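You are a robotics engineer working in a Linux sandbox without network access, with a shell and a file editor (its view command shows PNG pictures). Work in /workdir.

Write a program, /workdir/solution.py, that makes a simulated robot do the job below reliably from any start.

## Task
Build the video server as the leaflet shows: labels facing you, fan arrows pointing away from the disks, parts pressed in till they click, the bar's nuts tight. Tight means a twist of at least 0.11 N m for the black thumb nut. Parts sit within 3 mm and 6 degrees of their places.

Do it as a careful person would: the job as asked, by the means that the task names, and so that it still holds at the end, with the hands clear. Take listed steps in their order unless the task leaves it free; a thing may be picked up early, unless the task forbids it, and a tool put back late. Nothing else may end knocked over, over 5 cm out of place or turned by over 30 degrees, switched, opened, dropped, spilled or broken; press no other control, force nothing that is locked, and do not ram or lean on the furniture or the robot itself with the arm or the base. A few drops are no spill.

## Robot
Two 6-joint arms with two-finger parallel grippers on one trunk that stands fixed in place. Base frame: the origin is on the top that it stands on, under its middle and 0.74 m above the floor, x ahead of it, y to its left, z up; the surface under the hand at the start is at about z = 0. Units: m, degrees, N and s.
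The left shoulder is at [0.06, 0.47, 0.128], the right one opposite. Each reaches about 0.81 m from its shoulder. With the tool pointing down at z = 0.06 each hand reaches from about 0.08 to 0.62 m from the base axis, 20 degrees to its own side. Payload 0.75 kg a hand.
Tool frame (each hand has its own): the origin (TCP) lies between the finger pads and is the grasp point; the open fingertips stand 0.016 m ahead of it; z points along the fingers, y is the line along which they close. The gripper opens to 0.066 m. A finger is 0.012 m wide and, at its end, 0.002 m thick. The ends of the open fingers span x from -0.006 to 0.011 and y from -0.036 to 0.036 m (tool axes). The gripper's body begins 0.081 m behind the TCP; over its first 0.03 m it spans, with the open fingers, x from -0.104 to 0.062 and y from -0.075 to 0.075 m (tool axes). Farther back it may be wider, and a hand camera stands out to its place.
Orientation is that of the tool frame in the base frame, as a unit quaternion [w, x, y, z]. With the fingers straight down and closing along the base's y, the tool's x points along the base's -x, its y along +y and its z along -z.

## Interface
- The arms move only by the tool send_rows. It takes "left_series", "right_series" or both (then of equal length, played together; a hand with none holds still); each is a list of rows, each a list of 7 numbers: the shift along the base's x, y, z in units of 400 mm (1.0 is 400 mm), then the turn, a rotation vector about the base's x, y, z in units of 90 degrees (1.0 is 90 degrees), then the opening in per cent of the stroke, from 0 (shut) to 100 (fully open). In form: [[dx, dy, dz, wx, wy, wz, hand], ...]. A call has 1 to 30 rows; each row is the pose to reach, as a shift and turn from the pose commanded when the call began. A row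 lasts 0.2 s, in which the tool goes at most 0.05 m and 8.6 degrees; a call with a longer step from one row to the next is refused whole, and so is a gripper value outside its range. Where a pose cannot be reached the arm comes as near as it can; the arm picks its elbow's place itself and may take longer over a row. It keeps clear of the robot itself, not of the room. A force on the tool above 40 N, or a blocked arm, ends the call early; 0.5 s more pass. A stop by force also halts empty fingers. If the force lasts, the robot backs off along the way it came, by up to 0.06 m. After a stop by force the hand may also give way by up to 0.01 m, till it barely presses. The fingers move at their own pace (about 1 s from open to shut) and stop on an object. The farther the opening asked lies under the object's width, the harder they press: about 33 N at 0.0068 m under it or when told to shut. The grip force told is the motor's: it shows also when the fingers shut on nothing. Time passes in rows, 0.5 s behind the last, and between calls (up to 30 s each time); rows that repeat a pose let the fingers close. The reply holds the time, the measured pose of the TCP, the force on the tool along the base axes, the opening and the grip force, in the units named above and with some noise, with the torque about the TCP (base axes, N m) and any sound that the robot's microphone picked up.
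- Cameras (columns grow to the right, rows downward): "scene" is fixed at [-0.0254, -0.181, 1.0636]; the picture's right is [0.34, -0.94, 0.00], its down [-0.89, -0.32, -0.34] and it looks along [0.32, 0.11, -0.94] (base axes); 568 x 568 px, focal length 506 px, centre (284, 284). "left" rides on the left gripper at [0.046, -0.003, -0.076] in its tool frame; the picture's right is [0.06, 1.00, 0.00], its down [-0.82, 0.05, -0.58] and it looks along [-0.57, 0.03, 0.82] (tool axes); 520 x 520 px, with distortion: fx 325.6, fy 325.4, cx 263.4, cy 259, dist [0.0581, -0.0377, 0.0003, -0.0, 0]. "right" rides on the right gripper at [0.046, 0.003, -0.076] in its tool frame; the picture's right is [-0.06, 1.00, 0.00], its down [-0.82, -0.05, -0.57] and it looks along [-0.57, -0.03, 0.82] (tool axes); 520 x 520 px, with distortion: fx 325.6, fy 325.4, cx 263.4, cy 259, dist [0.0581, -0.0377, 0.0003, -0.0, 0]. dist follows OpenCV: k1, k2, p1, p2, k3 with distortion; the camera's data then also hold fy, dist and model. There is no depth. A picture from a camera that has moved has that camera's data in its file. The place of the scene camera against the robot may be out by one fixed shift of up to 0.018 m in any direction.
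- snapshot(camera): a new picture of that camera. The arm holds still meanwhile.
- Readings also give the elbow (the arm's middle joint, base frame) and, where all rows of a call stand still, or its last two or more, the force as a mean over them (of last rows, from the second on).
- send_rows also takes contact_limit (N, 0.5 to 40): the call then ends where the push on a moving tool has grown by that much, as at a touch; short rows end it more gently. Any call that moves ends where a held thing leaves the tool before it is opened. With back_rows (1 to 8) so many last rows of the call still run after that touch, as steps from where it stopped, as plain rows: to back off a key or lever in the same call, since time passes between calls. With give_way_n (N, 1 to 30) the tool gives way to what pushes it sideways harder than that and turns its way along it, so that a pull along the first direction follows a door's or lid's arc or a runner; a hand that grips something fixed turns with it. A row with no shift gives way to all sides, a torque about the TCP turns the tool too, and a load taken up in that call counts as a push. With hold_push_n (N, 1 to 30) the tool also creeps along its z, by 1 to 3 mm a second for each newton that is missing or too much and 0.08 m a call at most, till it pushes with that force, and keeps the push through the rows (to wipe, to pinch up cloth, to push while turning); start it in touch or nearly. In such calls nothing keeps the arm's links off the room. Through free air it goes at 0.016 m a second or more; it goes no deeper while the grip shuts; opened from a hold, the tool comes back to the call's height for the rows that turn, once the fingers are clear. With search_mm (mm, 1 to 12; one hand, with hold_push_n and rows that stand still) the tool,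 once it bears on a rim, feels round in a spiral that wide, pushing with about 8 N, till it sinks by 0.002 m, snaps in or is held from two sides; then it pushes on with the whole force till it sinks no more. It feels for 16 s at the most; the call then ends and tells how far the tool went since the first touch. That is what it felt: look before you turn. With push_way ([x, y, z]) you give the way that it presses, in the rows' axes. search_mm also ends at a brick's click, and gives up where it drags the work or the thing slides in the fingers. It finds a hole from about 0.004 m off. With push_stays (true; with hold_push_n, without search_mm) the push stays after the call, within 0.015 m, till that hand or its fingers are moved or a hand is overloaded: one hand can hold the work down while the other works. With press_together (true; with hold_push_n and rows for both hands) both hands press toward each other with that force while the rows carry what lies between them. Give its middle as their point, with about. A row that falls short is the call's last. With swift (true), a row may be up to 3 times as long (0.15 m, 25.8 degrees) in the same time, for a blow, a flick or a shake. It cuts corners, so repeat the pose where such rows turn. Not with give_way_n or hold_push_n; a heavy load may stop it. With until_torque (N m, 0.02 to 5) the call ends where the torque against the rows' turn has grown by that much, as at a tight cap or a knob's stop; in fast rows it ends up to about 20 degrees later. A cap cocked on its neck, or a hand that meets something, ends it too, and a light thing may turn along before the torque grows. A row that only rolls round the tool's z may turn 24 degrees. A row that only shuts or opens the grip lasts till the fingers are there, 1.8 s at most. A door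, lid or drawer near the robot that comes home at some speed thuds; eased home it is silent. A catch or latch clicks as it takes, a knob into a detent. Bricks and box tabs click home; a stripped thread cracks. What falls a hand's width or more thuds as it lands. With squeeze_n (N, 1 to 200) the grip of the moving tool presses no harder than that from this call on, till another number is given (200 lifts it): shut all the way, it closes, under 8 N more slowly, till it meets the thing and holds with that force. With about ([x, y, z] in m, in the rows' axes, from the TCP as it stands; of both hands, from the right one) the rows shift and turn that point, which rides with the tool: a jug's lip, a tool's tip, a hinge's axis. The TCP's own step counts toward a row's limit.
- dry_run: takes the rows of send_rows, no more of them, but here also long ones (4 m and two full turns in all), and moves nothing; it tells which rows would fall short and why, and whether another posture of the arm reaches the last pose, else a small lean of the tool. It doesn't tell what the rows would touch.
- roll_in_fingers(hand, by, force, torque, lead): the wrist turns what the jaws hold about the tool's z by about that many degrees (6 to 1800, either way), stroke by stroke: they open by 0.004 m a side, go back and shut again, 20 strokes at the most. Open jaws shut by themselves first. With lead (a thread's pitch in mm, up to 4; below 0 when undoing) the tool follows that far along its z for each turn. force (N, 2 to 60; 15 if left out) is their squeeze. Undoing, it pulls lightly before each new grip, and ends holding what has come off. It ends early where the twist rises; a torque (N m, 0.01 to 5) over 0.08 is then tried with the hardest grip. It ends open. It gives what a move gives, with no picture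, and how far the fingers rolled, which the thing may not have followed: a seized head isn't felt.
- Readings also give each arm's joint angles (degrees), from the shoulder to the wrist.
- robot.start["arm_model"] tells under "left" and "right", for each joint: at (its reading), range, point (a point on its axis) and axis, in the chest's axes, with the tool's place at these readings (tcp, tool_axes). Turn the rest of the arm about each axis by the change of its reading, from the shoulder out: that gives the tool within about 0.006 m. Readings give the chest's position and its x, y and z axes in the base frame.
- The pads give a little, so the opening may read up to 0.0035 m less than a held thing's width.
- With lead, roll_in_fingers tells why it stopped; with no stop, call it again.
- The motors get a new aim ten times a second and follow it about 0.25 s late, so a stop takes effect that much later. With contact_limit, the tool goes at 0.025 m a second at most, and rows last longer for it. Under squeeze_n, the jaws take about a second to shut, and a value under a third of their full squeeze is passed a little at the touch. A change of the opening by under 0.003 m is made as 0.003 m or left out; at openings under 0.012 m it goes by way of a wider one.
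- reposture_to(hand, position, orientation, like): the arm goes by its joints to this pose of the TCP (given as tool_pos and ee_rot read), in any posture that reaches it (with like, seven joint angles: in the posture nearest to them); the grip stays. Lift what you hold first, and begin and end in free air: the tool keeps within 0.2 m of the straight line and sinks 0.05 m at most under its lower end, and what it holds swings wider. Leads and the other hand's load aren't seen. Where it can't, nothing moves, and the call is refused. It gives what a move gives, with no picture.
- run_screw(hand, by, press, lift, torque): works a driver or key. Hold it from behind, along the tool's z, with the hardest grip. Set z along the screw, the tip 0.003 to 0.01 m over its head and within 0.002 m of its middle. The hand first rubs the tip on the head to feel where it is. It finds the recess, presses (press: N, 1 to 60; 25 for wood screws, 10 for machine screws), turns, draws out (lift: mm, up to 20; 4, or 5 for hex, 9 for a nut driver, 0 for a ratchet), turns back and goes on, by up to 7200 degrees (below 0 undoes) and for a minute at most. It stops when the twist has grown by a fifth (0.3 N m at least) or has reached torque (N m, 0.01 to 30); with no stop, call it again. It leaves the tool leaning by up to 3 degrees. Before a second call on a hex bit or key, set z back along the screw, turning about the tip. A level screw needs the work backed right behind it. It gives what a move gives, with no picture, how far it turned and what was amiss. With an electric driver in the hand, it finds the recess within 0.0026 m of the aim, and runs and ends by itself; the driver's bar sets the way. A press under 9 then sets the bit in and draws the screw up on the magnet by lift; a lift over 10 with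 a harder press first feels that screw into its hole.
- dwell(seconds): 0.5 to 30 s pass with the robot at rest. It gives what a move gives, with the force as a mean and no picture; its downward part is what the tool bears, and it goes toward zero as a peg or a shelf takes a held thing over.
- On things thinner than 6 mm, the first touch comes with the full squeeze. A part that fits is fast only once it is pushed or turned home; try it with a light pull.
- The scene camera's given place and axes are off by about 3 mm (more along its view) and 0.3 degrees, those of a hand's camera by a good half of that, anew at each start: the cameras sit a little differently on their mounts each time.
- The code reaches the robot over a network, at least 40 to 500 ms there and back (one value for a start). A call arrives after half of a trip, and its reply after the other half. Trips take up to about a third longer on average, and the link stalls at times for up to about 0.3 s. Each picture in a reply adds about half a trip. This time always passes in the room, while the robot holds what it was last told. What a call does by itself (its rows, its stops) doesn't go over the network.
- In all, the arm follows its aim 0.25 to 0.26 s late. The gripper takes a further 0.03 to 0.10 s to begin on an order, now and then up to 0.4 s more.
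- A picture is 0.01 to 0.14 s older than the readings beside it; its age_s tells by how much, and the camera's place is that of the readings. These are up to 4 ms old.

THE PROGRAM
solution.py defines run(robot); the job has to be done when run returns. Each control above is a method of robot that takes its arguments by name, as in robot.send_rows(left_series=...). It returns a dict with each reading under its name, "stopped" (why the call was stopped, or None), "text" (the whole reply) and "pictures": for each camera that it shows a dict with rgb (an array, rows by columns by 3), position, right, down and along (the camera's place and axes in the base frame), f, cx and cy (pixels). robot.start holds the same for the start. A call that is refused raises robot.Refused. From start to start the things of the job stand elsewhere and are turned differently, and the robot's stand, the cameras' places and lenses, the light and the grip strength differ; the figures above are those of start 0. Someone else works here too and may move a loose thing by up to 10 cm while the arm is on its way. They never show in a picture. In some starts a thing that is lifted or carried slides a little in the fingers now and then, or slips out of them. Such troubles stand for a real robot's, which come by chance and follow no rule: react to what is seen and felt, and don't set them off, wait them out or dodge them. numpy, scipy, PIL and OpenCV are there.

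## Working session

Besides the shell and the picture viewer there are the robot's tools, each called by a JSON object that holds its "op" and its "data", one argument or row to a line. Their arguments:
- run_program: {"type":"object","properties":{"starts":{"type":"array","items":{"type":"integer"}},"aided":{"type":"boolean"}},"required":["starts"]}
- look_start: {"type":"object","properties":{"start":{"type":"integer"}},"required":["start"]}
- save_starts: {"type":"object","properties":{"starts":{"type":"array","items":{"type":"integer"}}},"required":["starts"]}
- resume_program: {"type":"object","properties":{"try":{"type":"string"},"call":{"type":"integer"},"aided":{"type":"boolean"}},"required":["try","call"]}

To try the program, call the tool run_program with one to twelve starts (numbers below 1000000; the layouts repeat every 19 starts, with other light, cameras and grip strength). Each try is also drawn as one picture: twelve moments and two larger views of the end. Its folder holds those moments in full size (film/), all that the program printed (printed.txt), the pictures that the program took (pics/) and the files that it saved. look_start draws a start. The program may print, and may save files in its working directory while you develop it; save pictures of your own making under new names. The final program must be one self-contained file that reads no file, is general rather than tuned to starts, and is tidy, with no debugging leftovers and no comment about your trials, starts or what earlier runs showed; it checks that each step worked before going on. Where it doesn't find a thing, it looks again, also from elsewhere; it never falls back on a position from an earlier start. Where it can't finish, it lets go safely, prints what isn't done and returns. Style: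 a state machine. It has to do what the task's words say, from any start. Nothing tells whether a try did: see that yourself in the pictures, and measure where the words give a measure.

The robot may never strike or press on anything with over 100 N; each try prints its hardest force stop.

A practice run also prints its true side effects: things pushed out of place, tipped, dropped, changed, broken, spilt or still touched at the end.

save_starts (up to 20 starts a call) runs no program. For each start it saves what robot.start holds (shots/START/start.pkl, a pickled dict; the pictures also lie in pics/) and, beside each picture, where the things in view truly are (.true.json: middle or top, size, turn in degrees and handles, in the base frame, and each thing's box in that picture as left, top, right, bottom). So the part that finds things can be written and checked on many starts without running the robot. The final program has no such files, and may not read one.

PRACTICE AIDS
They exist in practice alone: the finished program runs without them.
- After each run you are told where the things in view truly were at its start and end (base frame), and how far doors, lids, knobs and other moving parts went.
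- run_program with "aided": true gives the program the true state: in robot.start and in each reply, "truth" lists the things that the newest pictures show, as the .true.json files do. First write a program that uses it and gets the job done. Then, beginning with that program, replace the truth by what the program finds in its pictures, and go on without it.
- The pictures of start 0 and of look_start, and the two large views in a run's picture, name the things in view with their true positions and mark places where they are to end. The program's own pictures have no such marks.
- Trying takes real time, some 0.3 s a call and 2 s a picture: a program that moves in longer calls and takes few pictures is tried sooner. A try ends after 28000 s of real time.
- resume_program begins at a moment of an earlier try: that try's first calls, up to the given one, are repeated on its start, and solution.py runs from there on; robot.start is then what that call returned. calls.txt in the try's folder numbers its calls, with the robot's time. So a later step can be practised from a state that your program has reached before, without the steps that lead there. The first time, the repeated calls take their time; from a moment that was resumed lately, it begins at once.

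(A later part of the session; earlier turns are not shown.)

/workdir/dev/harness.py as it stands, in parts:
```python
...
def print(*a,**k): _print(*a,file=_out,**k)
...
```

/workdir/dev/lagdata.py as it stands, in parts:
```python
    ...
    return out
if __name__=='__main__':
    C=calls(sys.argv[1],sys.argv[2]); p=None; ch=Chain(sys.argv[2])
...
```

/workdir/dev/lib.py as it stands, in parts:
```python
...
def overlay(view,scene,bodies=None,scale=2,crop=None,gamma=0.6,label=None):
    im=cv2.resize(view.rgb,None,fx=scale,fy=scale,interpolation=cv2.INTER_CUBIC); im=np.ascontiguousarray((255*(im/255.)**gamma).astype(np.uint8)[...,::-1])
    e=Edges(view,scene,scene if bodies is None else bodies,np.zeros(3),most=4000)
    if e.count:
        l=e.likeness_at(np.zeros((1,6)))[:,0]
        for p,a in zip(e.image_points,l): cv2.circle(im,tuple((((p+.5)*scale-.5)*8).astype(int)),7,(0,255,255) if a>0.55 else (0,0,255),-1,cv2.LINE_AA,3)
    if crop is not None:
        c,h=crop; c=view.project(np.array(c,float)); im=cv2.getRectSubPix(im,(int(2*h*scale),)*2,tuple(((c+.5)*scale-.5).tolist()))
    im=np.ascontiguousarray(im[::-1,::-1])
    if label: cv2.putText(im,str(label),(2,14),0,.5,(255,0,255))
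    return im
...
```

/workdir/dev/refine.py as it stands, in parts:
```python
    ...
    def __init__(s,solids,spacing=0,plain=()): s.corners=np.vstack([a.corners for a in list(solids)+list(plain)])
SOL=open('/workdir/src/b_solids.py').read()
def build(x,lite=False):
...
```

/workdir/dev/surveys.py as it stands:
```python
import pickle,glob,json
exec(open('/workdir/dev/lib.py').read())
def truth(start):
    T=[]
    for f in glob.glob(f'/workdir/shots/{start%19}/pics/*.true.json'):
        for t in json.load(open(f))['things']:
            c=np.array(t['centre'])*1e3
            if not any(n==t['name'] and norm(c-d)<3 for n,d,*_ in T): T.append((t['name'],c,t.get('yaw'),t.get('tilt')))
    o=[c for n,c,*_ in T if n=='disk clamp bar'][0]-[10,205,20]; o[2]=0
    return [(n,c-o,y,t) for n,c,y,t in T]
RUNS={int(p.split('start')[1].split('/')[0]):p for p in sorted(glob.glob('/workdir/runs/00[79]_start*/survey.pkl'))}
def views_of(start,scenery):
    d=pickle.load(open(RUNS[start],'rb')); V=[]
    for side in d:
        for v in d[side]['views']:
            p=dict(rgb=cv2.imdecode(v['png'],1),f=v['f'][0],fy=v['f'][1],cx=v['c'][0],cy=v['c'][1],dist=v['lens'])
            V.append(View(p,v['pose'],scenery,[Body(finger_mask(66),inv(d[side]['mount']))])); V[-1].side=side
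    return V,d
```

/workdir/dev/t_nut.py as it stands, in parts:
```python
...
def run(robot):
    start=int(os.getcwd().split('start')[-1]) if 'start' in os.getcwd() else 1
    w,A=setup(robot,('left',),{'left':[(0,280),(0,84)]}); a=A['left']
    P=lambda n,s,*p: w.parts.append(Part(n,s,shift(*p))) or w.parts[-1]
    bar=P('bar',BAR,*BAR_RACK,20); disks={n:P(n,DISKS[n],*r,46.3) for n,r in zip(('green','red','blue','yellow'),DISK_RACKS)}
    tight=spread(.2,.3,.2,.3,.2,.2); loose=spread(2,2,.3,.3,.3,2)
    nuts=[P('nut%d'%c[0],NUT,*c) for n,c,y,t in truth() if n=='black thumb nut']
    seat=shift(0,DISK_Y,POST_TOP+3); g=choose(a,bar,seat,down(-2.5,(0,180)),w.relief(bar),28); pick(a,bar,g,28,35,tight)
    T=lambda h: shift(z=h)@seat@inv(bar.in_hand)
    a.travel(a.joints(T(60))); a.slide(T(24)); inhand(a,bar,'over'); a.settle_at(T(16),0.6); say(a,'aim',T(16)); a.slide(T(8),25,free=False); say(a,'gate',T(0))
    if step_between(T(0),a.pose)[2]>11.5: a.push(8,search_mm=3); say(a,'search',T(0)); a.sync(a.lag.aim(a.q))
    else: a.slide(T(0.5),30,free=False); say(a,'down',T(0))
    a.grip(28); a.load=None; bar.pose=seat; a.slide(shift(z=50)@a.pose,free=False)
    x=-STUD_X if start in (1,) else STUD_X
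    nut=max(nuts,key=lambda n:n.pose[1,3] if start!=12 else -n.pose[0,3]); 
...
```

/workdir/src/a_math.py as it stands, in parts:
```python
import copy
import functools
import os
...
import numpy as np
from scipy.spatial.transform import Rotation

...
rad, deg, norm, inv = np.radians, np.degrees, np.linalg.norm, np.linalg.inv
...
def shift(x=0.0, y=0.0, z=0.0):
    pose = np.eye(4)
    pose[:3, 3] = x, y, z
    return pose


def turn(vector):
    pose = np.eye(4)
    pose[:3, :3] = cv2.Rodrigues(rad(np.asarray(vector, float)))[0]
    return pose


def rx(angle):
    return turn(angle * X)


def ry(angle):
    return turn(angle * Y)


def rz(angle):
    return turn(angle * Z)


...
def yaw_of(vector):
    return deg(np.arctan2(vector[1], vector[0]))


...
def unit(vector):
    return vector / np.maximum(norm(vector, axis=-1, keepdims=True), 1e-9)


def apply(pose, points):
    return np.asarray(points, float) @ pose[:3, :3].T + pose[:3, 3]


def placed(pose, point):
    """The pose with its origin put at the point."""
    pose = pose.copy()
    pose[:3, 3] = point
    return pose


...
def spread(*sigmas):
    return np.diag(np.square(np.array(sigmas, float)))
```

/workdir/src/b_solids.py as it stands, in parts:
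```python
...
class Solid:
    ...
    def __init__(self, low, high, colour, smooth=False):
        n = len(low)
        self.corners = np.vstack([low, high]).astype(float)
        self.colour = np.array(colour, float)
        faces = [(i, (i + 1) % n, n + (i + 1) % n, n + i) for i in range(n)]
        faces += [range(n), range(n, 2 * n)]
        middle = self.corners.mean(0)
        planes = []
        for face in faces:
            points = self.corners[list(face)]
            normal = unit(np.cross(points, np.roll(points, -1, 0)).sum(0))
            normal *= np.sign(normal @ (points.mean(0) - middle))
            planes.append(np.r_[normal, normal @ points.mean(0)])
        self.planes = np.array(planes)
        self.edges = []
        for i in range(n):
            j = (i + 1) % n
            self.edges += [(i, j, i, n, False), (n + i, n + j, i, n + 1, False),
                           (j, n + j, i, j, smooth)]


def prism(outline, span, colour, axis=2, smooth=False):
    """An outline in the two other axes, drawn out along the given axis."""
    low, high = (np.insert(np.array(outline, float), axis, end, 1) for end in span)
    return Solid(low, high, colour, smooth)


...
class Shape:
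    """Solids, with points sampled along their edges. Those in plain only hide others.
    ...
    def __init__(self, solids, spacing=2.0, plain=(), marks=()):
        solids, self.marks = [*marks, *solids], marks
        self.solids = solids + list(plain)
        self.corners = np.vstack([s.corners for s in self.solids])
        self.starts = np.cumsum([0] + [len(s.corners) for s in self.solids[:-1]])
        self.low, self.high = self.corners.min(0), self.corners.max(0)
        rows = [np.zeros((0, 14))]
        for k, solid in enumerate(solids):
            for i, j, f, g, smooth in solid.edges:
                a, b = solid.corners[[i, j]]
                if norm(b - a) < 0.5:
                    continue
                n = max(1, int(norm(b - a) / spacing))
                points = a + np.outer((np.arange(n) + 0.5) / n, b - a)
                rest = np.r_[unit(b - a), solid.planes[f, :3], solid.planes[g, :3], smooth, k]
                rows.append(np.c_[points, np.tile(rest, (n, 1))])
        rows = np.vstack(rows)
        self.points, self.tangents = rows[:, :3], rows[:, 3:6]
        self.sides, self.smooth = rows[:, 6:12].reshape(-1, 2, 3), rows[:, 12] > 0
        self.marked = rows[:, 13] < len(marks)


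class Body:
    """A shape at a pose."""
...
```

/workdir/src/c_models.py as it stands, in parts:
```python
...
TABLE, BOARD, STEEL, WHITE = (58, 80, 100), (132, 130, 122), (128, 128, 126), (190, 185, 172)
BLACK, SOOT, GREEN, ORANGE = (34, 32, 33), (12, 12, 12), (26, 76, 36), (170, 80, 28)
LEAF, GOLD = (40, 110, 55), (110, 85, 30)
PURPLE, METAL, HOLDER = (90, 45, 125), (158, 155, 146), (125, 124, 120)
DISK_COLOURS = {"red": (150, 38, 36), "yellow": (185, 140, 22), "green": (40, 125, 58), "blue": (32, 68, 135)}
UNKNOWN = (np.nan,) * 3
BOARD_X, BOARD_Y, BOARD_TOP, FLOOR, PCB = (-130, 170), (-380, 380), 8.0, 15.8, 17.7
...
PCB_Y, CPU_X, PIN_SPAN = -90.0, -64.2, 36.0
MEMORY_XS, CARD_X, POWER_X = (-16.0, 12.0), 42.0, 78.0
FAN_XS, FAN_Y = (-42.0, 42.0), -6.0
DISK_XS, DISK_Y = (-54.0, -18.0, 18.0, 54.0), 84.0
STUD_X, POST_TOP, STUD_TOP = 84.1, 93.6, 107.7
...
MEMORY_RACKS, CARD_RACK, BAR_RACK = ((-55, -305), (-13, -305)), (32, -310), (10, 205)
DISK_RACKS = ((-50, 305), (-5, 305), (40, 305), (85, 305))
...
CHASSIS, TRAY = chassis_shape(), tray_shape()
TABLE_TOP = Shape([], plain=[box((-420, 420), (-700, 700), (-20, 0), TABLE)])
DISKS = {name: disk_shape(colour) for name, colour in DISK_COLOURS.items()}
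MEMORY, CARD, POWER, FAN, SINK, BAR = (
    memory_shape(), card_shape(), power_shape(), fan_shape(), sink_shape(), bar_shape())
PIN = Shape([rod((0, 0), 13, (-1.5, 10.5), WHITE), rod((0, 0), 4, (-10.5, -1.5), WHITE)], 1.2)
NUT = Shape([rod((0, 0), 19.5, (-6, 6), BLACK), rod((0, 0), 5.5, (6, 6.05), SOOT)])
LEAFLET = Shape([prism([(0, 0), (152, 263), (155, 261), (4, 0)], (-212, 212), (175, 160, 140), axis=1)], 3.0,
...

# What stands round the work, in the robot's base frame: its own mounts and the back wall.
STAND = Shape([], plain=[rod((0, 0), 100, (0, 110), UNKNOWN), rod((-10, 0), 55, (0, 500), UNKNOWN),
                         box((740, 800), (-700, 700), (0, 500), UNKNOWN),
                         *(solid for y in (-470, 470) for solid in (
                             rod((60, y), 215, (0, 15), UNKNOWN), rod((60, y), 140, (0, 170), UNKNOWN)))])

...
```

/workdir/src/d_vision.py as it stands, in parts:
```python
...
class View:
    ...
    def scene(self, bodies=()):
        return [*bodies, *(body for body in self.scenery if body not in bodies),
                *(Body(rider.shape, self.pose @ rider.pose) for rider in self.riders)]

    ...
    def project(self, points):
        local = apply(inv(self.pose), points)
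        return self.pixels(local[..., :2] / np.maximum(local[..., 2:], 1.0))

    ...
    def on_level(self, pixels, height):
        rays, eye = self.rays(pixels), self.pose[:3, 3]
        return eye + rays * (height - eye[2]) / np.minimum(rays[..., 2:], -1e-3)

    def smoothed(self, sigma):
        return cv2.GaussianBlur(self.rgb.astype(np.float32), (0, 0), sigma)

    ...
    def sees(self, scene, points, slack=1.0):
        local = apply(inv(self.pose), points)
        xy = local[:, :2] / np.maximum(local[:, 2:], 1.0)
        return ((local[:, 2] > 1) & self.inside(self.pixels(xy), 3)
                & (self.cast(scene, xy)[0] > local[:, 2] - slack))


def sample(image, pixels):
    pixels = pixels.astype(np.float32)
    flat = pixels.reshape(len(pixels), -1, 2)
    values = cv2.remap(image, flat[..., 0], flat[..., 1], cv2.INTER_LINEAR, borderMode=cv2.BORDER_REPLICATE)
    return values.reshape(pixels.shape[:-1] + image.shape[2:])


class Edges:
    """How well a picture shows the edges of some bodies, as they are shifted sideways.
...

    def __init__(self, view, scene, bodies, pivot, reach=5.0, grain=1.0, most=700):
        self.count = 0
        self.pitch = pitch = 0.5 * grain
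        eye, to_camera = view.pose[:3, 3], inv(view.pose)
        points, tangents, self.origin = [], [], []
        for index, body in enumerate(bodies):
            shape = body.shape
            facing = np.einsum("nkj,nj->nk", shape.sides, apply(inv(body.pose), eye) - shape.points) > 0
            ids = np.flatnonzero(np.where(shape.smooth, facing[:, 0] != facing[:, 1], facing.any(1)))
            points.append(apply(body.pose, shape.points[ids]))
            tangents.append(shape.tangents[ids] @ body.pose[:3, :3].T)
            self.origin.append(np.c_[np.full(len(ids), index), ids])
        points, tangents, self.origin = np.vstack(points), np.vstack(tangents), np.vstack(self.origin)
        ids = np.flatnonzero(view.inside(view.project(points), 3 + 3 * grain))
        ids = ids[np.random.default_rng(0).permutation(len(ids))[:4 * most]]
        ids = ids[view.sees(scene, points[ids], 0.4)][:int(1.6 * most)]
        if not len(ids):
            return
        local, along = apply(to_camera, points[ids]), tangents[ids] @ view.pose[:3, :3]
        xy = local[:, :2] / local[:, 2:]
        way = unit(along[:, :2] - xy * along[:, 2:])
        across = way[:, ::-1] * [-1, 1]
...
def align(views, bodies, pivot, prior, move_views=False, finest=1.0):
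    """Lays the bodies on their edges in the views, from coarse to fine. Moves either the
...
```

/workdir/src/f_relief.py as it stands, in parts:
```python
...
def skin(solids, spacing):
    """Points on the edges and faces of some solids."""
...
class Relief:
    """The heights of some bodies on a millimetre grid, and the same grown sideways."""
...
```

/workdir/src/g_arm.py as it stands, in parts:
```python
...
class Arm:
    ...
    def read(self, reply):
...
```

```bash
cd /workdir && python - <<'EOF'
s=open('src/c_models.py').read()
a=s.index('NUT = Shape'); b=s.index('# What stands round')
s=s[:a]+'''NUT = Shape([rod((0, 0), 19.5, (-6, 6), BLACK), rod((0, 0), 5.5, (-6.05, 6.05), SOOT)])
LEAFLET = Shape([prism([(0, 0), (144, 263), (147, 261), (4, 0)], (-212, 212), (175, 165, 150), axis=1)], 3.0,
                [box((4, 175), (-212, 212), (0, 3), UNKNOWN)])
LEAFLET_PLACE = shift(200, 10, 0)
UNSURVEYED = Shape([], plain=[box((-480, 540), (-720, 720), (0, 95), UNKNOWN),
                              prism([(165, 0), (325, 300), (540, 300), (540, 0)], (-270, 290), UNKNOWN, axis=1)])
WALLS = Shape([], plain=[box((0, 160), (-100, 1400), (0, 500), UNKNOWN), box((-900, 0), (-160, 0), (0, 500), UNKNOWN)])
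WALLS_PLACE = shift(385, -585, 0)

'''+s[b:]
s=s.replace('''# What stands round the work, in the robot's base frame: its own mounts and the back wall.
STAND = Shape([], plain=[rod((0, 0), 100, (0, 110), UNKNOWN), rod((-10, 0), 55, (0, 500), UNKNOWN),
                         box((740, 800), (-700, 700), (0, 500), UNKNOWN),
                         *(solid for y in (-470, 470) for solid in (
                             rod((60, y), 215, (0, 15), UNKNOWN), rod((60, y), 140, (0, 170), UNKNOWN)))])''','''# The robot's own mounts, in its base frame.
STAND = Shape([], plain=[rod((0, 0), 100, (0, 110), UNKNOWN), rod((-10, 0), 55, (0, 500), UNKNOWN),
                         *(solid for y in (-470, 470) for solid in (
                             rod((60, y), 215, (0, 15), UNKNOWN), rod((60, y), 140, (0, 170), UNKNOWN)))])''')
open('src/c_models.py','w').write(s)
EOF
rm src/h_world.py
cat > src/h_kinds.py <<'EOF'
# ----------------------------------------------------------------------------
# The sorts of part: how they rest, are gripped and go in
# ----------------------------------------------------------------------------

SAME = (np.eye(4),)
HALF_TURNS = (np.eye(4), rz(180))
BRICK_TURNS = (np.eye(4), rz(180), rx(180), ry(180))
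SQUARE_TURNS = tuple(flip @ ry(angle) for flip in HALF_TURNS for angle in range(0, 360, 90))
ROUND_TURNS = tuple(rz(angle) for angle in range(0, 360, 15))
FACES = (Z, -Z, X, -X, Y, -Y)

Hold = collections.namedtuple("Hold", "axis width point outward span aside", defaults=(Z, 30, 3.0))
Hold.__doc__ = """Grips that close along an axis on a point, from within span of the outward direction."""
Fitting = collections.namedtuple("Fitting", "entry end force lean")
Fitting.__doc__ = """Heights over the seat at which a part meets the rim and comes to rest, the force
that clicks it in, and how far the hand may lean meanwhile."""


def upright(up):
    """The least turn that brings this direction of a part to the top."""
    return rx(180) if up[2] < -0.999 else turn(unit(np.cross(up, Z)) * deg(np.arccos(min(up[2], 1))))


class Kind:
    """Turns that are alike leave a part as it is; twins differ only by its marks. Ups are
    its sides that can be on top as it rests."""

    PAD = 10.0

    def __init__(self, name, shape, colour, holds, fitting, ups=(Z,), alike=SAME, twins=SAME, racks=(), weight=0.3):
        self.name, self.shape, self.colour, self.fitting = name, shape, colour, fitting
        self.ups, self.alike, self.twins, self.racks, self.weight = ups, np.array(alike), twins, racks, weight
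        self.skin = skin([solid for solid in shape.solids if solid not in shape.marks], 5)
        self.size = shape.high - shape.low
        grips, widths = [], []
        for hold in holds:
            for axis in (hold.axis, -hold.axis):
                frame = shift(*hold.point)
                frame[:3, :3] = np.c_[np.cross(hold.outward, axis), axis, -hold.outward]
                for angle in np.arange(-hold.span, hold.span + 1, 5 if hold.span < 50 else 7.5):
                    grips.append(frame @ ry(angle) @ shift(-hold.aside, 0, -self.PAD))
                    widths.append(hold.width)
        self.grips, self.widths = np.array(grips), np.array(widths)

    @functools.cached_property
    def outlines(self):
        """Attitudes at rest that differ in outline."""
        kept, same = [], np.array([a @ b for a in self.alike for b in self.twins])
        for attitude in (yaw @ upright(up) for up in self.ups for yaw in ROUND_TURNS):
            if not kept or np.abs(np.array(kept)[:, None] - attitude @ same).max((2, 3)).min() > 0.05:
                kept.append(attitude)
        return kept


def disk_kind(name):
    return Kind(name + " disk", DISKS[name], DISK_COLOURS[name], [Hold(X, 15, (0, 0, 30))], Fitting(32.3, 0, 32, 25),
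                (Z,), twins=HALF_TURNS, racks=[shift(*rack, 46.3) for rack in DISK_RACKS], weight=2.0)


HEAT_SINK = Kind("heat sink", SINK, (95, 92, 88), [Hold(X, 40, (0, 0, 6))], Fitting(4.4, 0, 0, 20),
                 alike=HALF_TURNS, weight=0.8)
PUSH_PIN = Kind("push pin", PIN, WHITE, [Hold(Y, 13, (0, 0, 6), span=90, aside=3.8)], Fitting(9, 0, 18, 55),
                (X, -X, -Z), ROUND_TURNS, weight=0)
MEMORY_MODULE = Kind("memory module", MEMORY, LEAF, [Hold(X, 4, (0, 0, 5))], Fitting(17.1, 0, 18, 20),
                     twins=HALF_TURNS, racks=[shift(*rack, 23) for rack in MEMORY_RACKS], weight=0.1)
POWER_CARD = Kind("camera power card", CARD, PURPLE, [Hold(X, 1.6, (0, 0, 12))], Fitting(17.1, 0, 20, 20),
                  twins=HALF_TURNS, racks=[shift(*CARD_RACK, 34)])
POWER_MODULE = Kind("power module", POWER, ORANGE,
                    [Hold(X, 26, 10 * side * Z, side * Z, 90) for side in (1, -1)]
                    + [Hold(Z, 46, 8 * side * Y, side * Y, 105) for side in (1, -1)],
                    Fitting(10.1, 0, 18, 50), FACES, twins=BRICK_TURNS, weight=1.2)
CASE_FAN = Kind("case fan", FAN, BLACK,
                [Hold(Y, 25, 18 * side, side, 45) for side in FACES[:4]]
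                + [Hold(np.cross(Y, side), 60, 14 * side, side, 97.5) for side in FACES[:4]],
                Fitting(15.1, 0, 22, 50), FACES, twins=SQUARE_TURNS, weight=0.5)
CLAMP_BAR = Kind("disk clamp bar", BAR, (170, 170, 160), [Hold(Y, 18, (0, 0, 4), span=20)], Fitting(14.1, 0, 0, 20),
                 alike=BRICK_TURNS, racks=[shift(*BAR_RACK, 20)])
THUMB_NUT = Kind("thumb nut", NUT, BLACK, [Hold(Y, 19.5, (0, 0, 4.5), span=45, aside=0.5)], Fitting(8.4, 4.6, 0, 11),
                 (Z, X), [flip @ yaw for flip in (np.eye(4), rx(180)) for yaw in ROUND_TURNS], weight=0)

# The leaflet's steps: each part and its seat in the chassis.
STEPS = [(HEAT_SINK, shift(CPU_X, PCB_Y, 34.7)),
         *((PUSH_PIN, shift(CPU_X, PCB_Y + side * PIN_SPAN, 29.8)) for side in (-1, 1)),
         *((MEMORY_MODULE, shift(x, PCB_Y, PCB + 15)) for x in MEMORY_XS),
         (POWER_CARD, shift(CARD_X, PCB_Y, PCB + 26)),
         (POWER_MODULE, shift(POWER_X, PCB_Y, PCB + 23)),
         *((CASE_FAN, shift(x, FAN_Y, FLOOR + 30)) for x in FAN_XS[::-1]),
         *((disk_kind(name), shift(x, DISK_Y, PCB + 38)) for name, x in zip(DISK_COLOURS, DISK_XS)),
         (CLAMP_BAR, shift(0, DISK_Y, POST_TOP + 3)),
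         *((THUMB_NUT, shift(side * STUD_X, DISK_Y, 105.3)) for side in (-1, 1))]


class Part(Body):
    """A part that has been found. Its carrier is the tray if it is in a rack, and the
    chassis once it is built in."""

    def __init__(self, kind, pose, carrier=None):
        super().__init__(kind.shape, pose)
        self.kind, self.carrier, self.in_hand = kind, carrier, None
        self.views, self.share, self.turned_right = [], 0.0, len(kind.twins) == 1


# ----------------------------------------------------------------------------
# What is known to be on the table
# ----------------------------------------------------------------------------

class World:
    """The kit, its surroundings and the parts found so far, in the kit's frame."""

    def __init__(self):
        self.chassis, self.tray, self.table = (Body(shape, np.eye(4)) for shape in (CHASSIS, TRAY, TABLE_TOP))
        self.leaflet, self.walls = Body(LEAFLET, LEAFLET_PLACE), Body(WALLS, WALLS_PLACE)
        self.stand = Body(STAND, shift(-310, 5, 0))
        self.unsurveyed, self.clutter = [Body(UNSURVEYED, np.eye(4))], None
        self.parts, self.reliefs = [], {}

    def fixtures(self):
        return [self.chassis, self.tray, self.table, self.leaflet, self.walls, self.stand]

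    def bodies(self):
        return self.fixtures() + self.parts

    def loose(self, kind):
        return [part for part in self.parts if part.kind is kind and part.carrier is not self.chassis]

    def move(self, carrier, pose):
        motion = pose @ inv(carrier.pose)
        for body in [carrier, *(part for part in self.parts if part.carrier is carrier)]:
            body.pose = motion @ body.pose

    def relief(self, *without):
        loose = [body for body in self.parts + self.unsurveyed if body not in without]
        return self.kept_relief(loose, self.kept_relief(self.fixtures(), self.clutter))

    def kept_relief(self, bodies, ground=None):
        key = ground, *((body.shape, body.pose.tobytes()) for body in bodies)
        self.reliefs[key] = self.reliefs.pop(key, None) or Relief(bodies, ground)
        if len(self.reliefs) > 5:
            del self.reliefs[next(iter(self.reliefs))]
        return self.reliefs[key]

    def floor(self, points):
        """The height of the table or the tray under some points."""
        x, y, _ = np.moveaxis(apply(inv(self.tray.pose), points), -1, 0)
        return BOARD_TOP * ((x > BOARD_X[0]) & (x < BOARD_X[1]) & (y > BOARD_Y[0]) & (y < BOARD_Y[1]))

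    def settled(self, kind, pose):
        """The pose in which a part rests near this one: flat, or leaning on the tray's edge."""
        up = max(kind.ups, key=lambda up: pose[2, :3] @ up)
        if kind is PUSH_PIN and abs(pose[2, 2]) < 0.7:
            pose, up = pose @ rz(yaw_of(pose[2])), X
        flat = placed(upright(pose[:3, :3] @ up) @ pose, pose[:3, 3] * [1, 1, 0])
        points = apply(flat, kind.skin)
        lowest = points[:, 2].min()
        sole = points[points[:, 2] < lowest + 0.1]
        floor = self.floor(sole)
        if np.ptp(floor) == 0 or kind.size.max() < 30:
            return shift(z=np.median(floor) - lowest) @ flat
        height, *slope = linprog([1, 0, 0], -np.c_[np.ones(len(sole)), sole[:, :2] - flat[:2, 3]], -floor,
                                 bounds=[(0, 20), (-0.4, 0.4), (-0.4, 0.4)]).x
        tilt = inv(upright(unit(np.r_[-np.array(slope), 1])))
        return placed(tilt @ flat, flat[:3, 3] + Z * (height - lowest / tilt[2, 2]))


EOF
cat > src/i_finding.py <<'EOF'
# ----------------------------------------------------------------------------
# Finding the parts in pictures
# ----------------------------------------------------------------------------

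PITCH = 2.0
CELLS = np.stack(np.meshgrid(np.arange(-340, 440, PITCH), np.arange(-660, 520, PITCH), [0.0], indexing="ij"), -1)[:, :, 0]
TONES = np.array([[1 / 3, 1 / 3, 1 / 3], [1.4, -1.4, 0], [0.7, 0.7, -1.4]], np.float32)


def tone(colours):
    """Brightness and hue of colours, on a scale where light adds."""
    return np.log(np.asarray(colours, np.float32) + 6) @ TONES.T


def blurred(values, weights, size):
    """The weighted mean round each cell, and the weight that went into it."""
    def box_blur(image):
        return cv2.blur(cv2.blur(image.astype(np.float32), (size, size)), (size, size))
    total = box_blur(weights)
    if values.ndim > weights.ndim:
        weights, total = weights[..., None], total[..., None]
    return box_blur(values * weights) / (total + 1e-3), total


class Ground:
    """The bare table and tray as a picture shows them, seen from above and freed from the light."""

    def __init__(self, view, world):
        self.view, eye = view, view.pose[:3, 3]
        rough = CELLS[::6, ::6]
        i, j = np.nonzero(view.inside(view.project(rough)) & (norm(rough - eye, axis=2) < min(2.1 * eye[2], 520)))
        self.window = np.s_[6 * i.min(initial=60):6 * i.max(initial=1), 6 * j.min(initial=90):6 * j.max(initial=1)]
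        self.points = points = CELLS[self.window].copy()
        points[..., 2] = world.floor(points)
        pixels = view.project(points)
        shown = view.inside(pixels, 3) & (norm(points - eye, axis=2) < min(2.1 * eye[2], 520))
        shown[shown] = view.sees(view.scene(), points[shown], 0.06)
        colours = tone(sample(view.smoothed(1.0), pixels))
        self.shown, self.bare = np.zeros_like(shown), np.zeros_like(colours)
        self.change = np.zeros_like(colours)
        for level, colour in ((0, TABLE), (BOARD_TOP, BOARD)):
            mask = cv2.erode((shown & (points[..., 2] == level)).astype(np.uint8), np.ones((3, 3))) > 0
            change = colours - tone(colour)
            usual = mask & (norm(change[..., 1:], axis=2) < 0.45)
            if usual.sum() < 100:
                continue
            light = typical = np.median(change[usual], axis=0)
            for scatter in (0.3, 0.2):
                local, total = blurred(change - typical, mask * np.exp(-0.5 * ((change - light) ** 2).sum(2) / scatter ** 2), 35)
                light = typical + local
            self.shown |= mask
            self.bare[mask], self.change[mask] = tone(colour), (change - light)[mask]

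    def likeness(self, kind):
        """How much each cell has the colour of this sort of part rather than the ground's."""
        way = tone(kind.colour) - self.bare
        along = (self.change * way).sum(2) / (way * way).sum(2)
        aside = norm(self.change - np.clip(along, 0, 1.6)[..., None] * way, axis=2)
        return np.clip(along, 0, 1) * np.exp(-0.5 * (aside / (0.2 + 0.3 * norm(way, axis=2))) ** 2)

    def sightings(self, kind, world):
        """Rated guesses of where such a part lies: each a few poses whose outlines cover a patch of its colour."""
        likeness = self.likeness(kind)
        size = int(np.sort(kind.size)[1] / PITCH / 3) * 2 + 1
        (inner, seen), (outer, _) = blurred(likeness, self.shown, size), blurred(likeness, self.shown, 3 * size)
        peaks = (inner - outer) * np.minimum(2 * seen, 1)
        spots = np.argwhere((peaks == cv2.dilate(peaks, np.ones((2 * size + 1,) * 2))) & (peaks > 0.13))
        spots = sorted(spots.tolist(), key=lambda spot: -peaks[tuple(spot)])[:5]
        return [self.outline_guesses(kind, world, likeness, np.array(spot)) for spot in spots]

    def outline_guesses(self, kind, world, likeness, spot):
        point, reach = self.points[tuple(spot)], int(0.3 * kind.size.max() / PITCH) + 2
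        half = int(kind.size.max() / PITCH) + 4
        shown, coloured = (cv2.getRectSubPix(np.pad(image.astype(np.float32), 1), (2 * (half + reach) + 1,) * 2,
                                             (spot[1] + 1.0, spot[0] + 1.0))
                           for image in (self.shown, likeness * self.shown))
        guesses = []
        for attitude in kind.outlines:
            corners = apply(attitude, kind.shape.corners)
            pose = placed(attitude, point - Z * corners[:, 2].min())
            corners = self.view.on_level(self.view.project(corners + pose[:3, 3]), point[2])[:, :2] - point[:2]
            middle = (corners.min(0) + corners.max(0)) / 2
            inside = np.zeros((2 * half + 1,) * 2, np.uint8)
            for solid in np.split(np.rint(8 * ((corners - middle) / PITCH + half)).astype(np.int32), kind.shape.starts[1:]):
                cv2.fillConvexPoly(inside, cv2.convexHull(solid[:, ::-1]), 1, shift=3)
            rim = cv2.dilate(inside, np.ones((7, 7))) - inside
            (filled, area), (spilt, border) = ([cv2.matchTemplate(image, mask.astype(np.float32), cv2.TM_CCORR)
                                                for image in (coloured, shown)] for mask in (inside, rim))
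            score = filled / (0.75 * area + 0.25 * inside.sum()) - spilt / (border + 1)
            best = np.unravel_index(score.argmax(), score.shape)
            guesses.append((score[best], shift(*(np.array(best) - reach) * PITCH - middle) @ pose))
        guesses.sort(key=lambda guess: -guess[0])
        poses = [pose for score, pose in guesses[:4] if score > guesses[0][0] - 0.08]
        return guesses[0][0], point, self.view, poses


def best_views(views, part, count=3):
    """The views that show most of a part."""
    points = apply(part.pose, part.kind.skin[::max(1, len(part.kind.skin) // 60)])

    def worth(view):
        if not view.inside(view.project(points)).any():
            return 0
        others = [body for body in view.scene() if body is not part]
        return view.sees(others, points, 2).mean() ** 2 / norm(view.pose[:3, 3] - part.pose[:3, 3])

    rated = sorted(((worth(view), k) for k, view in enumerate(views)), reverse=True)
    return [views[k] for value, k in rated[:count] if value > 0.25 * rated[0][0]]


def fit_part(part, views, world, doubt):
    """Lays a resting part on its edges; doubt is how far it may be off, in mm."""
    if part.carrier:
        prior = spread(0.2, 0.3, 0.2, 0.3, 0.3, 0.2)
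    else:
        part.pose = world.settled(part.kind, part.pose)
        tilt = 0.5 + (np.abs(part.pose[2, :3]).max() < 0.999) * (1 + doubt / 3)
        prior = spread(doubt, doubt, 0.2 + tilt / 2, tilt, tilt, min(10, deg(1.6 * doubt / part.kind.size.max())))
    fit = align(views, [part], part.pose[:3, 3], prior)
    part.share = fit.share * min(fit.count / 20, 1)
    return part.share


def tell_twins(part):
    """Turns a part so that its marks agree with its pictures. Returns the likelier poses."""
    poses = [part.pose @ twin for twin in part.kind.twins]
    evidence = np.zeros(len(poses))
    for view in part.views:
        for k, part.pose in enumerate(poses):
            edges = Edges(view, view.scene([part]), [part], part.pose[:3, 3], reach=1, marks_only=True)
            if edges.count:
                evidence[k] += edges.weight @ (edges.likeness.max(1) - 0.5)
    order = np.argsort(-evidence)
    part.pose, part.evidence = poses[order[0]], evidence[order]
    poses = [poses[k] for k in order if evidence[k] > evidence.max() - 4]
    part.turned_right = len(poses) == 1
    return poses


class Finder:
    """Searches pictures for the parts that are missing, and maps where the table is free."""

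    LEAST_SHARE = 0.5

    def __init__(self, world):
        self.world, self.grounds = world, []
        self.free = np.zeros(CELLS.shape[:2], bool)

    def missing(self):
        wanted = collections.Counter(kind for kind, _ in STEPS)
        return wanted - collections.Counter(part.kind for part in self.world.parts)

    def search(self, views):
        for kind, count in self.missing().items():
            self.keep(self.in_racks(kind, views), count)
        grounds = [Ground(view, self.world) for view in views]
        for kind in sorted(self.missing(), key=lambda kind: -kind.size.prod()):
            self.keep(self.on_ground(kind, grounds), self.missing()[kind])
        return grounds

    def keep(self, parts, count):
        for part in sorted(parts, key=lambda part: -part.share):
            if count and part.share > self.LEAST_SHARE and not any(
                    norm(part.pose[:3, 3] - other.pose[:3, 3]) < (part.kind.size.min() + other.kind.size.min()) / 2
                    for other in self.world.parts):
                tell_twins(part)
                self.world.parts.append(part)
                for view in part.views:
                    view.scenery.append(part)
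                count -= 1

    def in_racks(self, kind, views):
        for rack in kind.racks:
            part = Part(kind, self.world.tray.pose @ rack, self.world.tray)
            part.views = best_views(views, part)
            if part.views:
                fit_part(part, part.views, self.world, 0)
                yield part

    def on_ground(self, kind, grounds):
        sightings = [s for ground in grounds for s in ground.sightings(kind, self.world) if s[0] > 0.2]
        views, tried, parts = [ground.view for ground in grounds], [], []
        for score, point, view, poses in sorted(sightings, key=lambda sighting: -sighting[0]):
            centre = poses[0][:3, 3]
            if (len(tried) >= 10 or sum(norm(centre - other) < 0.5 * kind.size.max() for other in tried) > 1
                    or not view.sees(self.world.parts + [p for p in parts if p.share > 0.65], point[None])[0]):
                continue
            tried.append(centre)
            guesses = [Part(kind, pose) for pose in poses]
            shown = best_views(views, guesses[0]) or [view]
            part = max(guesses, key=lambda guess: fit_part(guess, shown, self.world, 2 + kind.size.max() / 25))
            fit_part(part, shown, self.world, 2)
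            part.views = best_views(views, part, 5)
            parts.append(part)
        return parts


EOF
python - <<'EOF'
s=open('/workdir/src/a_math.py').read()
s=s.replace("import copy\n","import collections\nimport copy\n").replace("from scipy.spatial.transform import Rotation","from scipy.optimize import linprog\nfrom scipy.spatial.transform import Rotation")
open('/workdir/src/a_math.py','w').write(s)
s=open('/workdir/src/d_vision.py').read()
s=s.replace("reach=5.0, grain=1.0, most=700):","reach=5.0, grain=1.0, most=700, marks_only=False):")
s=s.replace('''            facing = np.einsum("nkj,nj->nk", shape.sides, apply(inv(body.pose), eye) - shape.points) > 0
            ids = np.flatnonzero(np.where(shape.smooth, facing[:, 0] != facing[:, 1], facing.any(1)))
''','''            facing = np.einsum("nkj,nj->nk", shape.sides, unit(apply(inv(body.pose), eye) - shape.points))
            shown = np.where(shape.smooth, facing.prod(1) < 0, facing.max(1) > 0)
            ids = np.flatnonzero(shown & shape.marked & (facing[:, 1] > 0.33) if marks_only else shown)
''')
open('/workdir/src/d_vision.py','w').write(s)
EOF
grep -n "origin\|image_points\|self.across\|self.points" src/d_vision.py
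```

```text
120:        points, tangents, self.origin = [], [], []
128:            self.origin.append(np.c_[np.full(len(ids), index), ids])
129:        points, tangents, self.origin = np.vstack(points), np.vstack(tangents), np.vstack(self.origin)
169:        self.count, self.origin, self.points = len(ids), self.origin[ids], points[ids]
170:        self.image_points, self.across = view.pixels(xy), across
172:        self.jacobian = np.c_[pull, rad(np.cross(self.points - pivot, pull))]
```

```bash
cd /workdir && python - <<'EOF'
s=open('src/b_solids.py').read()
s=s.replace('''        self.marked = rows[:, 13] < len(marks)
''','''        self.outward = np.array([mark.outward() for mark in marks] + [np.zeros(3)] * len(solids))
        self.outward = self.outward[rows[:, 13].astype(int)]
''')
s=s.replace('''                           (j, n + j, i, j, smooth)]
''','''                           (j, n + j, i, j, smooth)]

    def outward(self):
        """Where a thin solid faces, away from the origin."""
        return np.eye(3)[np.ptp(self.corners, axis=0).argmin()] * np.sign(self.corners.mean(0))
''')
open('src/b_solids.py','w').write(s)
s=open('src/d_vision.py').read()
a=s.index("        points, tangents, self.origin = [], [], []"); b=s.index("        ids = np.flatnonzero(view.inside(view.project(points), 3 + 3 * grain))")
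s=s[:a]+'''        points, tangents = [], []
        for body in bodies:
            shape = body.shape
            ways = unit(apply(inv(body.pose), eye) - shape.points)
            facing = np.einsum("nkj,nj->nk", shape.sides, ways) > 0
            shown = np.where(shape.smooth, facing[:, 0] != facing[:, 1], facing.any(1))
            if marks_only:
                shown &= (shape.outward * ways).sum(1) > 0.33
            points.append(apply(body.pose, shape.points[shown]))
            tangents.append(shape.tangents[shown] @ body.pose[:3, :3].T)
        points, tangents = np.vstack(points), np.vstack(tangents)
'''+s[b:]
s=s.replace('''        self.count, self.origin, self.points = len(ids), self.origin[ids], points[ids]
        self.image_points, self.across = view.pixels(xy), across
''','''        self.count, self.points = len(ids), points[ids]
''')
open('src/d_vision.py','w').write(s)
s=open('dev/lib.py').read()
s=s.replace("zip(e.image_points,l)","zip(view.project(e.points),l)")
open('dev/lib.py','w').write(s)
EOF
cat > dev/find_test.py <<'EOF'
import sys,time
exec(open('/workdir/dev/surveys.py').read())
NAMES={'black thumb nut':'thumb nut'}
def load_world(s):
    w=World(); V,d=views_of(s,[]); w.stand.pose=d['right']['base']; w.unsurveyed=[]
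    for v,r in zip(V,[r for side in d for r in d[side]['views']]):
        v.scenery=w.bodies(); v.pose=r['cam']; e=v.pose
        f=align([v],[w.chassis,w.tray],e[:3,3],spread(.5,.5,.5,.12,.12,.12),move_views=True)
        if f.share<.35 or f.count<25: v.pose=e
    return w,V,d
def report(s,w):
    T=[(NAMES.get(n,n.replace(' drive','')),c,y,t) for n,c,y,t in truth(s)]; out=[]
    for p in w.parts:
        m=[(norm(c-p.pose[:3,3]),c,y,t) for n,c,y,t in T if n==p.kind.name]; dd=min(m,key=lambda x:x[0]) if m else (99,0,0,0)
        out.append('%s%s %.2f%s%s'%('**' if dd[0]>2.5 else '',p.kind.name.split()[0 if 'disk' in p.kind.name or 'mod' in p.kind.name else -1],p.share,' e%.1f'%dd[0]+(str(p.pose[:3,3].round()) if dd[0]>2.5 else '') if dd[0]>1.5 else '','' if len(p.kind.twins)==1 else ' [%s%.0f]'%('' if p.turned_right else '?',p.evidence[0]-p.evidence[1])))
    return ', '.join(out)
if __name__=='__main__':
  for s in [int(a) for a in sys.argv[1:]] or sorted(RUNS):
    w,V,d=load_world(s); t=time.process_time(); F=Finder(w); F.search(V)
    print(s,'cpu %.1f'%(time.process_time()-t),report(s,w),'MISSING',[k.name for k in F.missing().elements()])
    pickle.dump([(p.kind.name,p.pose,p.carrier is not None) for p in w.parts],open('/tmp/found%d.pkl'%s,'wb'))
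EOF
python dev/find_test.py 9 0
```

```text
9 cpu 39.8 memory 0.73 [13], card 0.71 [19], red 0.72 [123], yellow 0.75 [121], green 0.78 [71], blue 0.71 [96], disk 1.00, power 0.93 [183], sink 0.82, **fan 0.82 e2.8[  31. -442.   11.] [?0], fan 0.81 e2.2 [104], **nut 0.75 e4.2[251. 309.   9.], **nut 0.73 e5.0[144. 307.  18.], pin 0.97, pin 0.96 MISSING ['memory module']
0 cpu 34.1 memory 0.60 [?2], card 0.66 [34], red 0.72 [116], yellow 0.76 [123], green 0.77 [67], blue 0.71 [68], disk 0.99, power 0.97 [162], fan 0.78 e1.6 [?0], **fan 0.77 e2.6[ -72. -388.   18.] [?0], **nut 0.80 e4.7[272. 264.  10.], **nut 0.69 e4.8[152.  -5.  18.], pin 0.98, **pin 0.72 e10.1[ 155. -121.   14.] MISSING ['heat sink', 'memory module']
```

```bash
cd /workdir; wc -l src/*.py dev/*.py; cat src/a_math.py src/b_solids.py
```

```text
    93 src/a_math.py
    95 src/b_solids.py
   190 src/c_models.py
   259 src/d_vision.py
   119 src/e_kinematics.py
    98 src/f_relief.py
   356 src/g_arm.py
   164 src/h_kinds.py
   197 src/i_finding.py
    22 dev/cal4.py
    32 dev/calmodel.py
    32 dev/fake.py
    21 dev/find_test.py
    47 dev/fingerfit.py
    41 dev/fiterr.py
    23 dev/geo.py
    14 dev/grip.py
    25 dev/harness.py
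    42 dev/kin.py
    30 dev/lagdata.py
    18 dev/lagfit.py
    22 dev/lib.py
    32 dev/loc.py
    22 dev/rec.py
    63 dev/refine.py
    70 dev/sfm.py
     7 dev/show.py
    18 dev/surveys.py
    36 dev/t_lag.py
    56 dev/t_nut.py
    69 dev/t_phys1.py
    84 dev/t_phys2.py
    21 dev/t_survey.py
    64 dev/views.py
  2482 total
import collections
import copy
import functools
import os

os.environ.setdefault("OPENBLAS_NUM_THREADS", "1")

import cv2
import numpy as np
from scipy.optimize import linprog
from scipy.spatial.transform import Rotation

cv2.setNumThreads(1)


# ----------------------------------------------------------------------------
# Poses: 4 x 4 matrices, lengths in mm, angles in degrees
# ----------------------------------------------------------------------------

rad, deg, norm, inv = np.radians, np.degrees, np.linalg.norm, np.linalg.inv
X, Y, Z = np.eye(3)


def shift(x=0.0, y=0.0, z=0.0):
    pose = np.eye(4)
    pose[:3, 3] = x, y, z
    return pose


def turn(vector):
    pose = np.eye(4)
    pose[:3, :3] = cv2.Rodrigues(rad(np.asarray(vector, float)))[0]
    return pose


def rx(angle):
    return turn(angle * X)


def ry(angle):
    return turn(angle * Y)


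def rz(angle):
    return turn(angle * Z)


def turn_of(pose):
    return deg(Rotation.from_matrix(pose[:3, :3]).as_rotvec())


def yaw_of(vector):
    return deg(np.arctan2(vector[1], vector[0]))


def wrap(angle, period=360):
    return (angle + period / 2) % period - period / 2


def unit(vector):
    return vector / np.maximum(norm(vector, axis=-1, keepdims=True), 1e-9)


def apply(pose, points):
    return np.asarray(points, float) @ pose[:3, :3].T + pose[:3, 3]


def placed(pose, point):
    """The pose with its origin put at the point."""
    pose = pose.copy()
    pose[:3, 3] = point
    return pose


def nudged(pose, step):
    """The pose shifted and turned about its own origin, in the outer axes."""
    return placed(turn(step[3:]) @ pose, pose[:3, 3] + step[:3])


def step_between(a, b):
    """The step with which nudged(a, step) is b."""
    return np.r_[b[:3, 3] - a[:3, 3], turn_of(b @ inv(a))]


def gap_between(a, b):
    step = step_between(a, b)
    return norm(step[:3]), norm(step[3:])


def spread(*sigmas):
    return np.diag(np.square(np.array(sigmas, float)))


# ----------------------------------------------------------------------------
# Shapes made of convex solids
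# ----------------------------------------------------------------------------

class Solid:
    """A convex solid between two matching polygons."""

    def __init__(self, low, high, colour, smooth=False):
        n = len(low)
        self.corners = np.vstack([low, high]).astype(float)
        self.colour = np.array(colour, float)
        faces = [(i, (i + 1) % n, n + (i + 1) % n, n + i) for i in range(n)]
        faces += [range(n), range(n, 2 * n)]
        middle = self.corners.mean(0)
        planes = []
        for face in faces:
            points = self.corners[list(face)]
            normal = unit(np.cross(points, np.roll(points, -1, 0)).sum(0))
            normal *= np.sign(normal @ (points.mean(0) - middle))
            planes.append(np.r_[normal, normal @ points.mean(0)])
        self.planes = np.array(planes)
        self.edges = []
        for i in range(n):
            j = (i + 1) % n
            self.edges += [(i, j, i, n, False), (n + i, n + j, i, n + 1, False),
                           (j, n + j, i, j, smooth)]

    def outward(self):
        """Where a thin solid faces, away from the origin."""
        return np.eye(3)[np.ptp(self.corners, axis=0).argmin()] * np.sign(self.corners.mean(0))


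def prism(outline, span, colour, axis=2, smooth=False):
    """An outline in the two other axes, drawn out along the given axis."""
    low, high = (np.insert(np.array(outline, float), axis, end, 1) for end in span)
    return Solid(low, high, colour, smooth)


def box(xs, ys, zs, colour):
    outline = [(xs[0], ys[0]), (xs[1], ys[0]), (xs[1], ys[1]), (xs[0], ys[1])]
    return prism(outline, zs, colour)


def rod(centre, diameter, span, colour, axis=2):
    angles = np.linspace(0, 2 * np.pi, 20, endpoint=False)
    outline = np.c_[np.cos(angles), np.sin(angles)] * diameter * 0.504 + centre
    return prism(outline, span, colour, axis, smooth=True)


def around(centre, size):
    return centre - size / 2, centre + size / 2


def walls(xs, ys, zs, thickness, colour):
    """Four walls with these outer bounds."""
    inner = xs[0] + thickness, xs[1] - thickness
    return [box((xs[0], inner[0]), ys, zs, colour), box((inner[1], xs[1]), ys, zs, colour),
            box(inner, (ys[0], ys[0] + thickness), zs, colour),
            box(inner, (ys[1] - thickness, ys[1]), zs, colour)]


class Shape:
    """Solids, with points sampled along their edges. Those in plain only hide others.
    Marks are thin solids that tell the sides of a part apart, the most telling one first."""

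    def __init__(self, solids, spacing=2.0, plain=(), marks=()):
        solids, self.marks = [*marks, *solids], marks
        self.solids = solids + list(plain)
        self.corners = np.vstack([s.corners for s in self.solids])
        self.starts = np.cumsum([0] + [len(s.corners) for s in self.solids[:-1]])
        self.low, self.high = self.corners.min(0), self.corners.max(0)
        rows = [np.zeros((0, 14))]
        for k, solid in enumerate(solids):
            for i, j, f, g, smooth in solid.edges:
                a, b = solid.corners[[i, j]]
                if norm(b - a) < 0.5:
                    continue
                n = max(1, int(norm(b - a) / spacing))
                points = a + np.outer((np.arange(n) + 0.5) / n, b - a)
                rest = np.r_[unit(b - a), solid.planes[f, :3], solid.planes[g, :3], smooth, k]
                rows.append(np.c_[points, np.tile(rest, (n, 1))])
        rows = np.vstack(rows)
        self.points, self.tangents = rows[:, :3], rows[:, 3:6]
        self.sides, self.smooth = rows[:, 6:12].reshape(-1, 2, 3), rows[:, 12] > 0
        self.outward = np.array([mark.outward() for mark in marks] + [np.zeros(3)] * len(solids))
        self.outward = self.outward[rows[:, 13].astype(int)]


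class Body:
    """A shape at a pose."""

    def __init__(self, shape, pose):
        self.shape, self.pose = shape, pose
```

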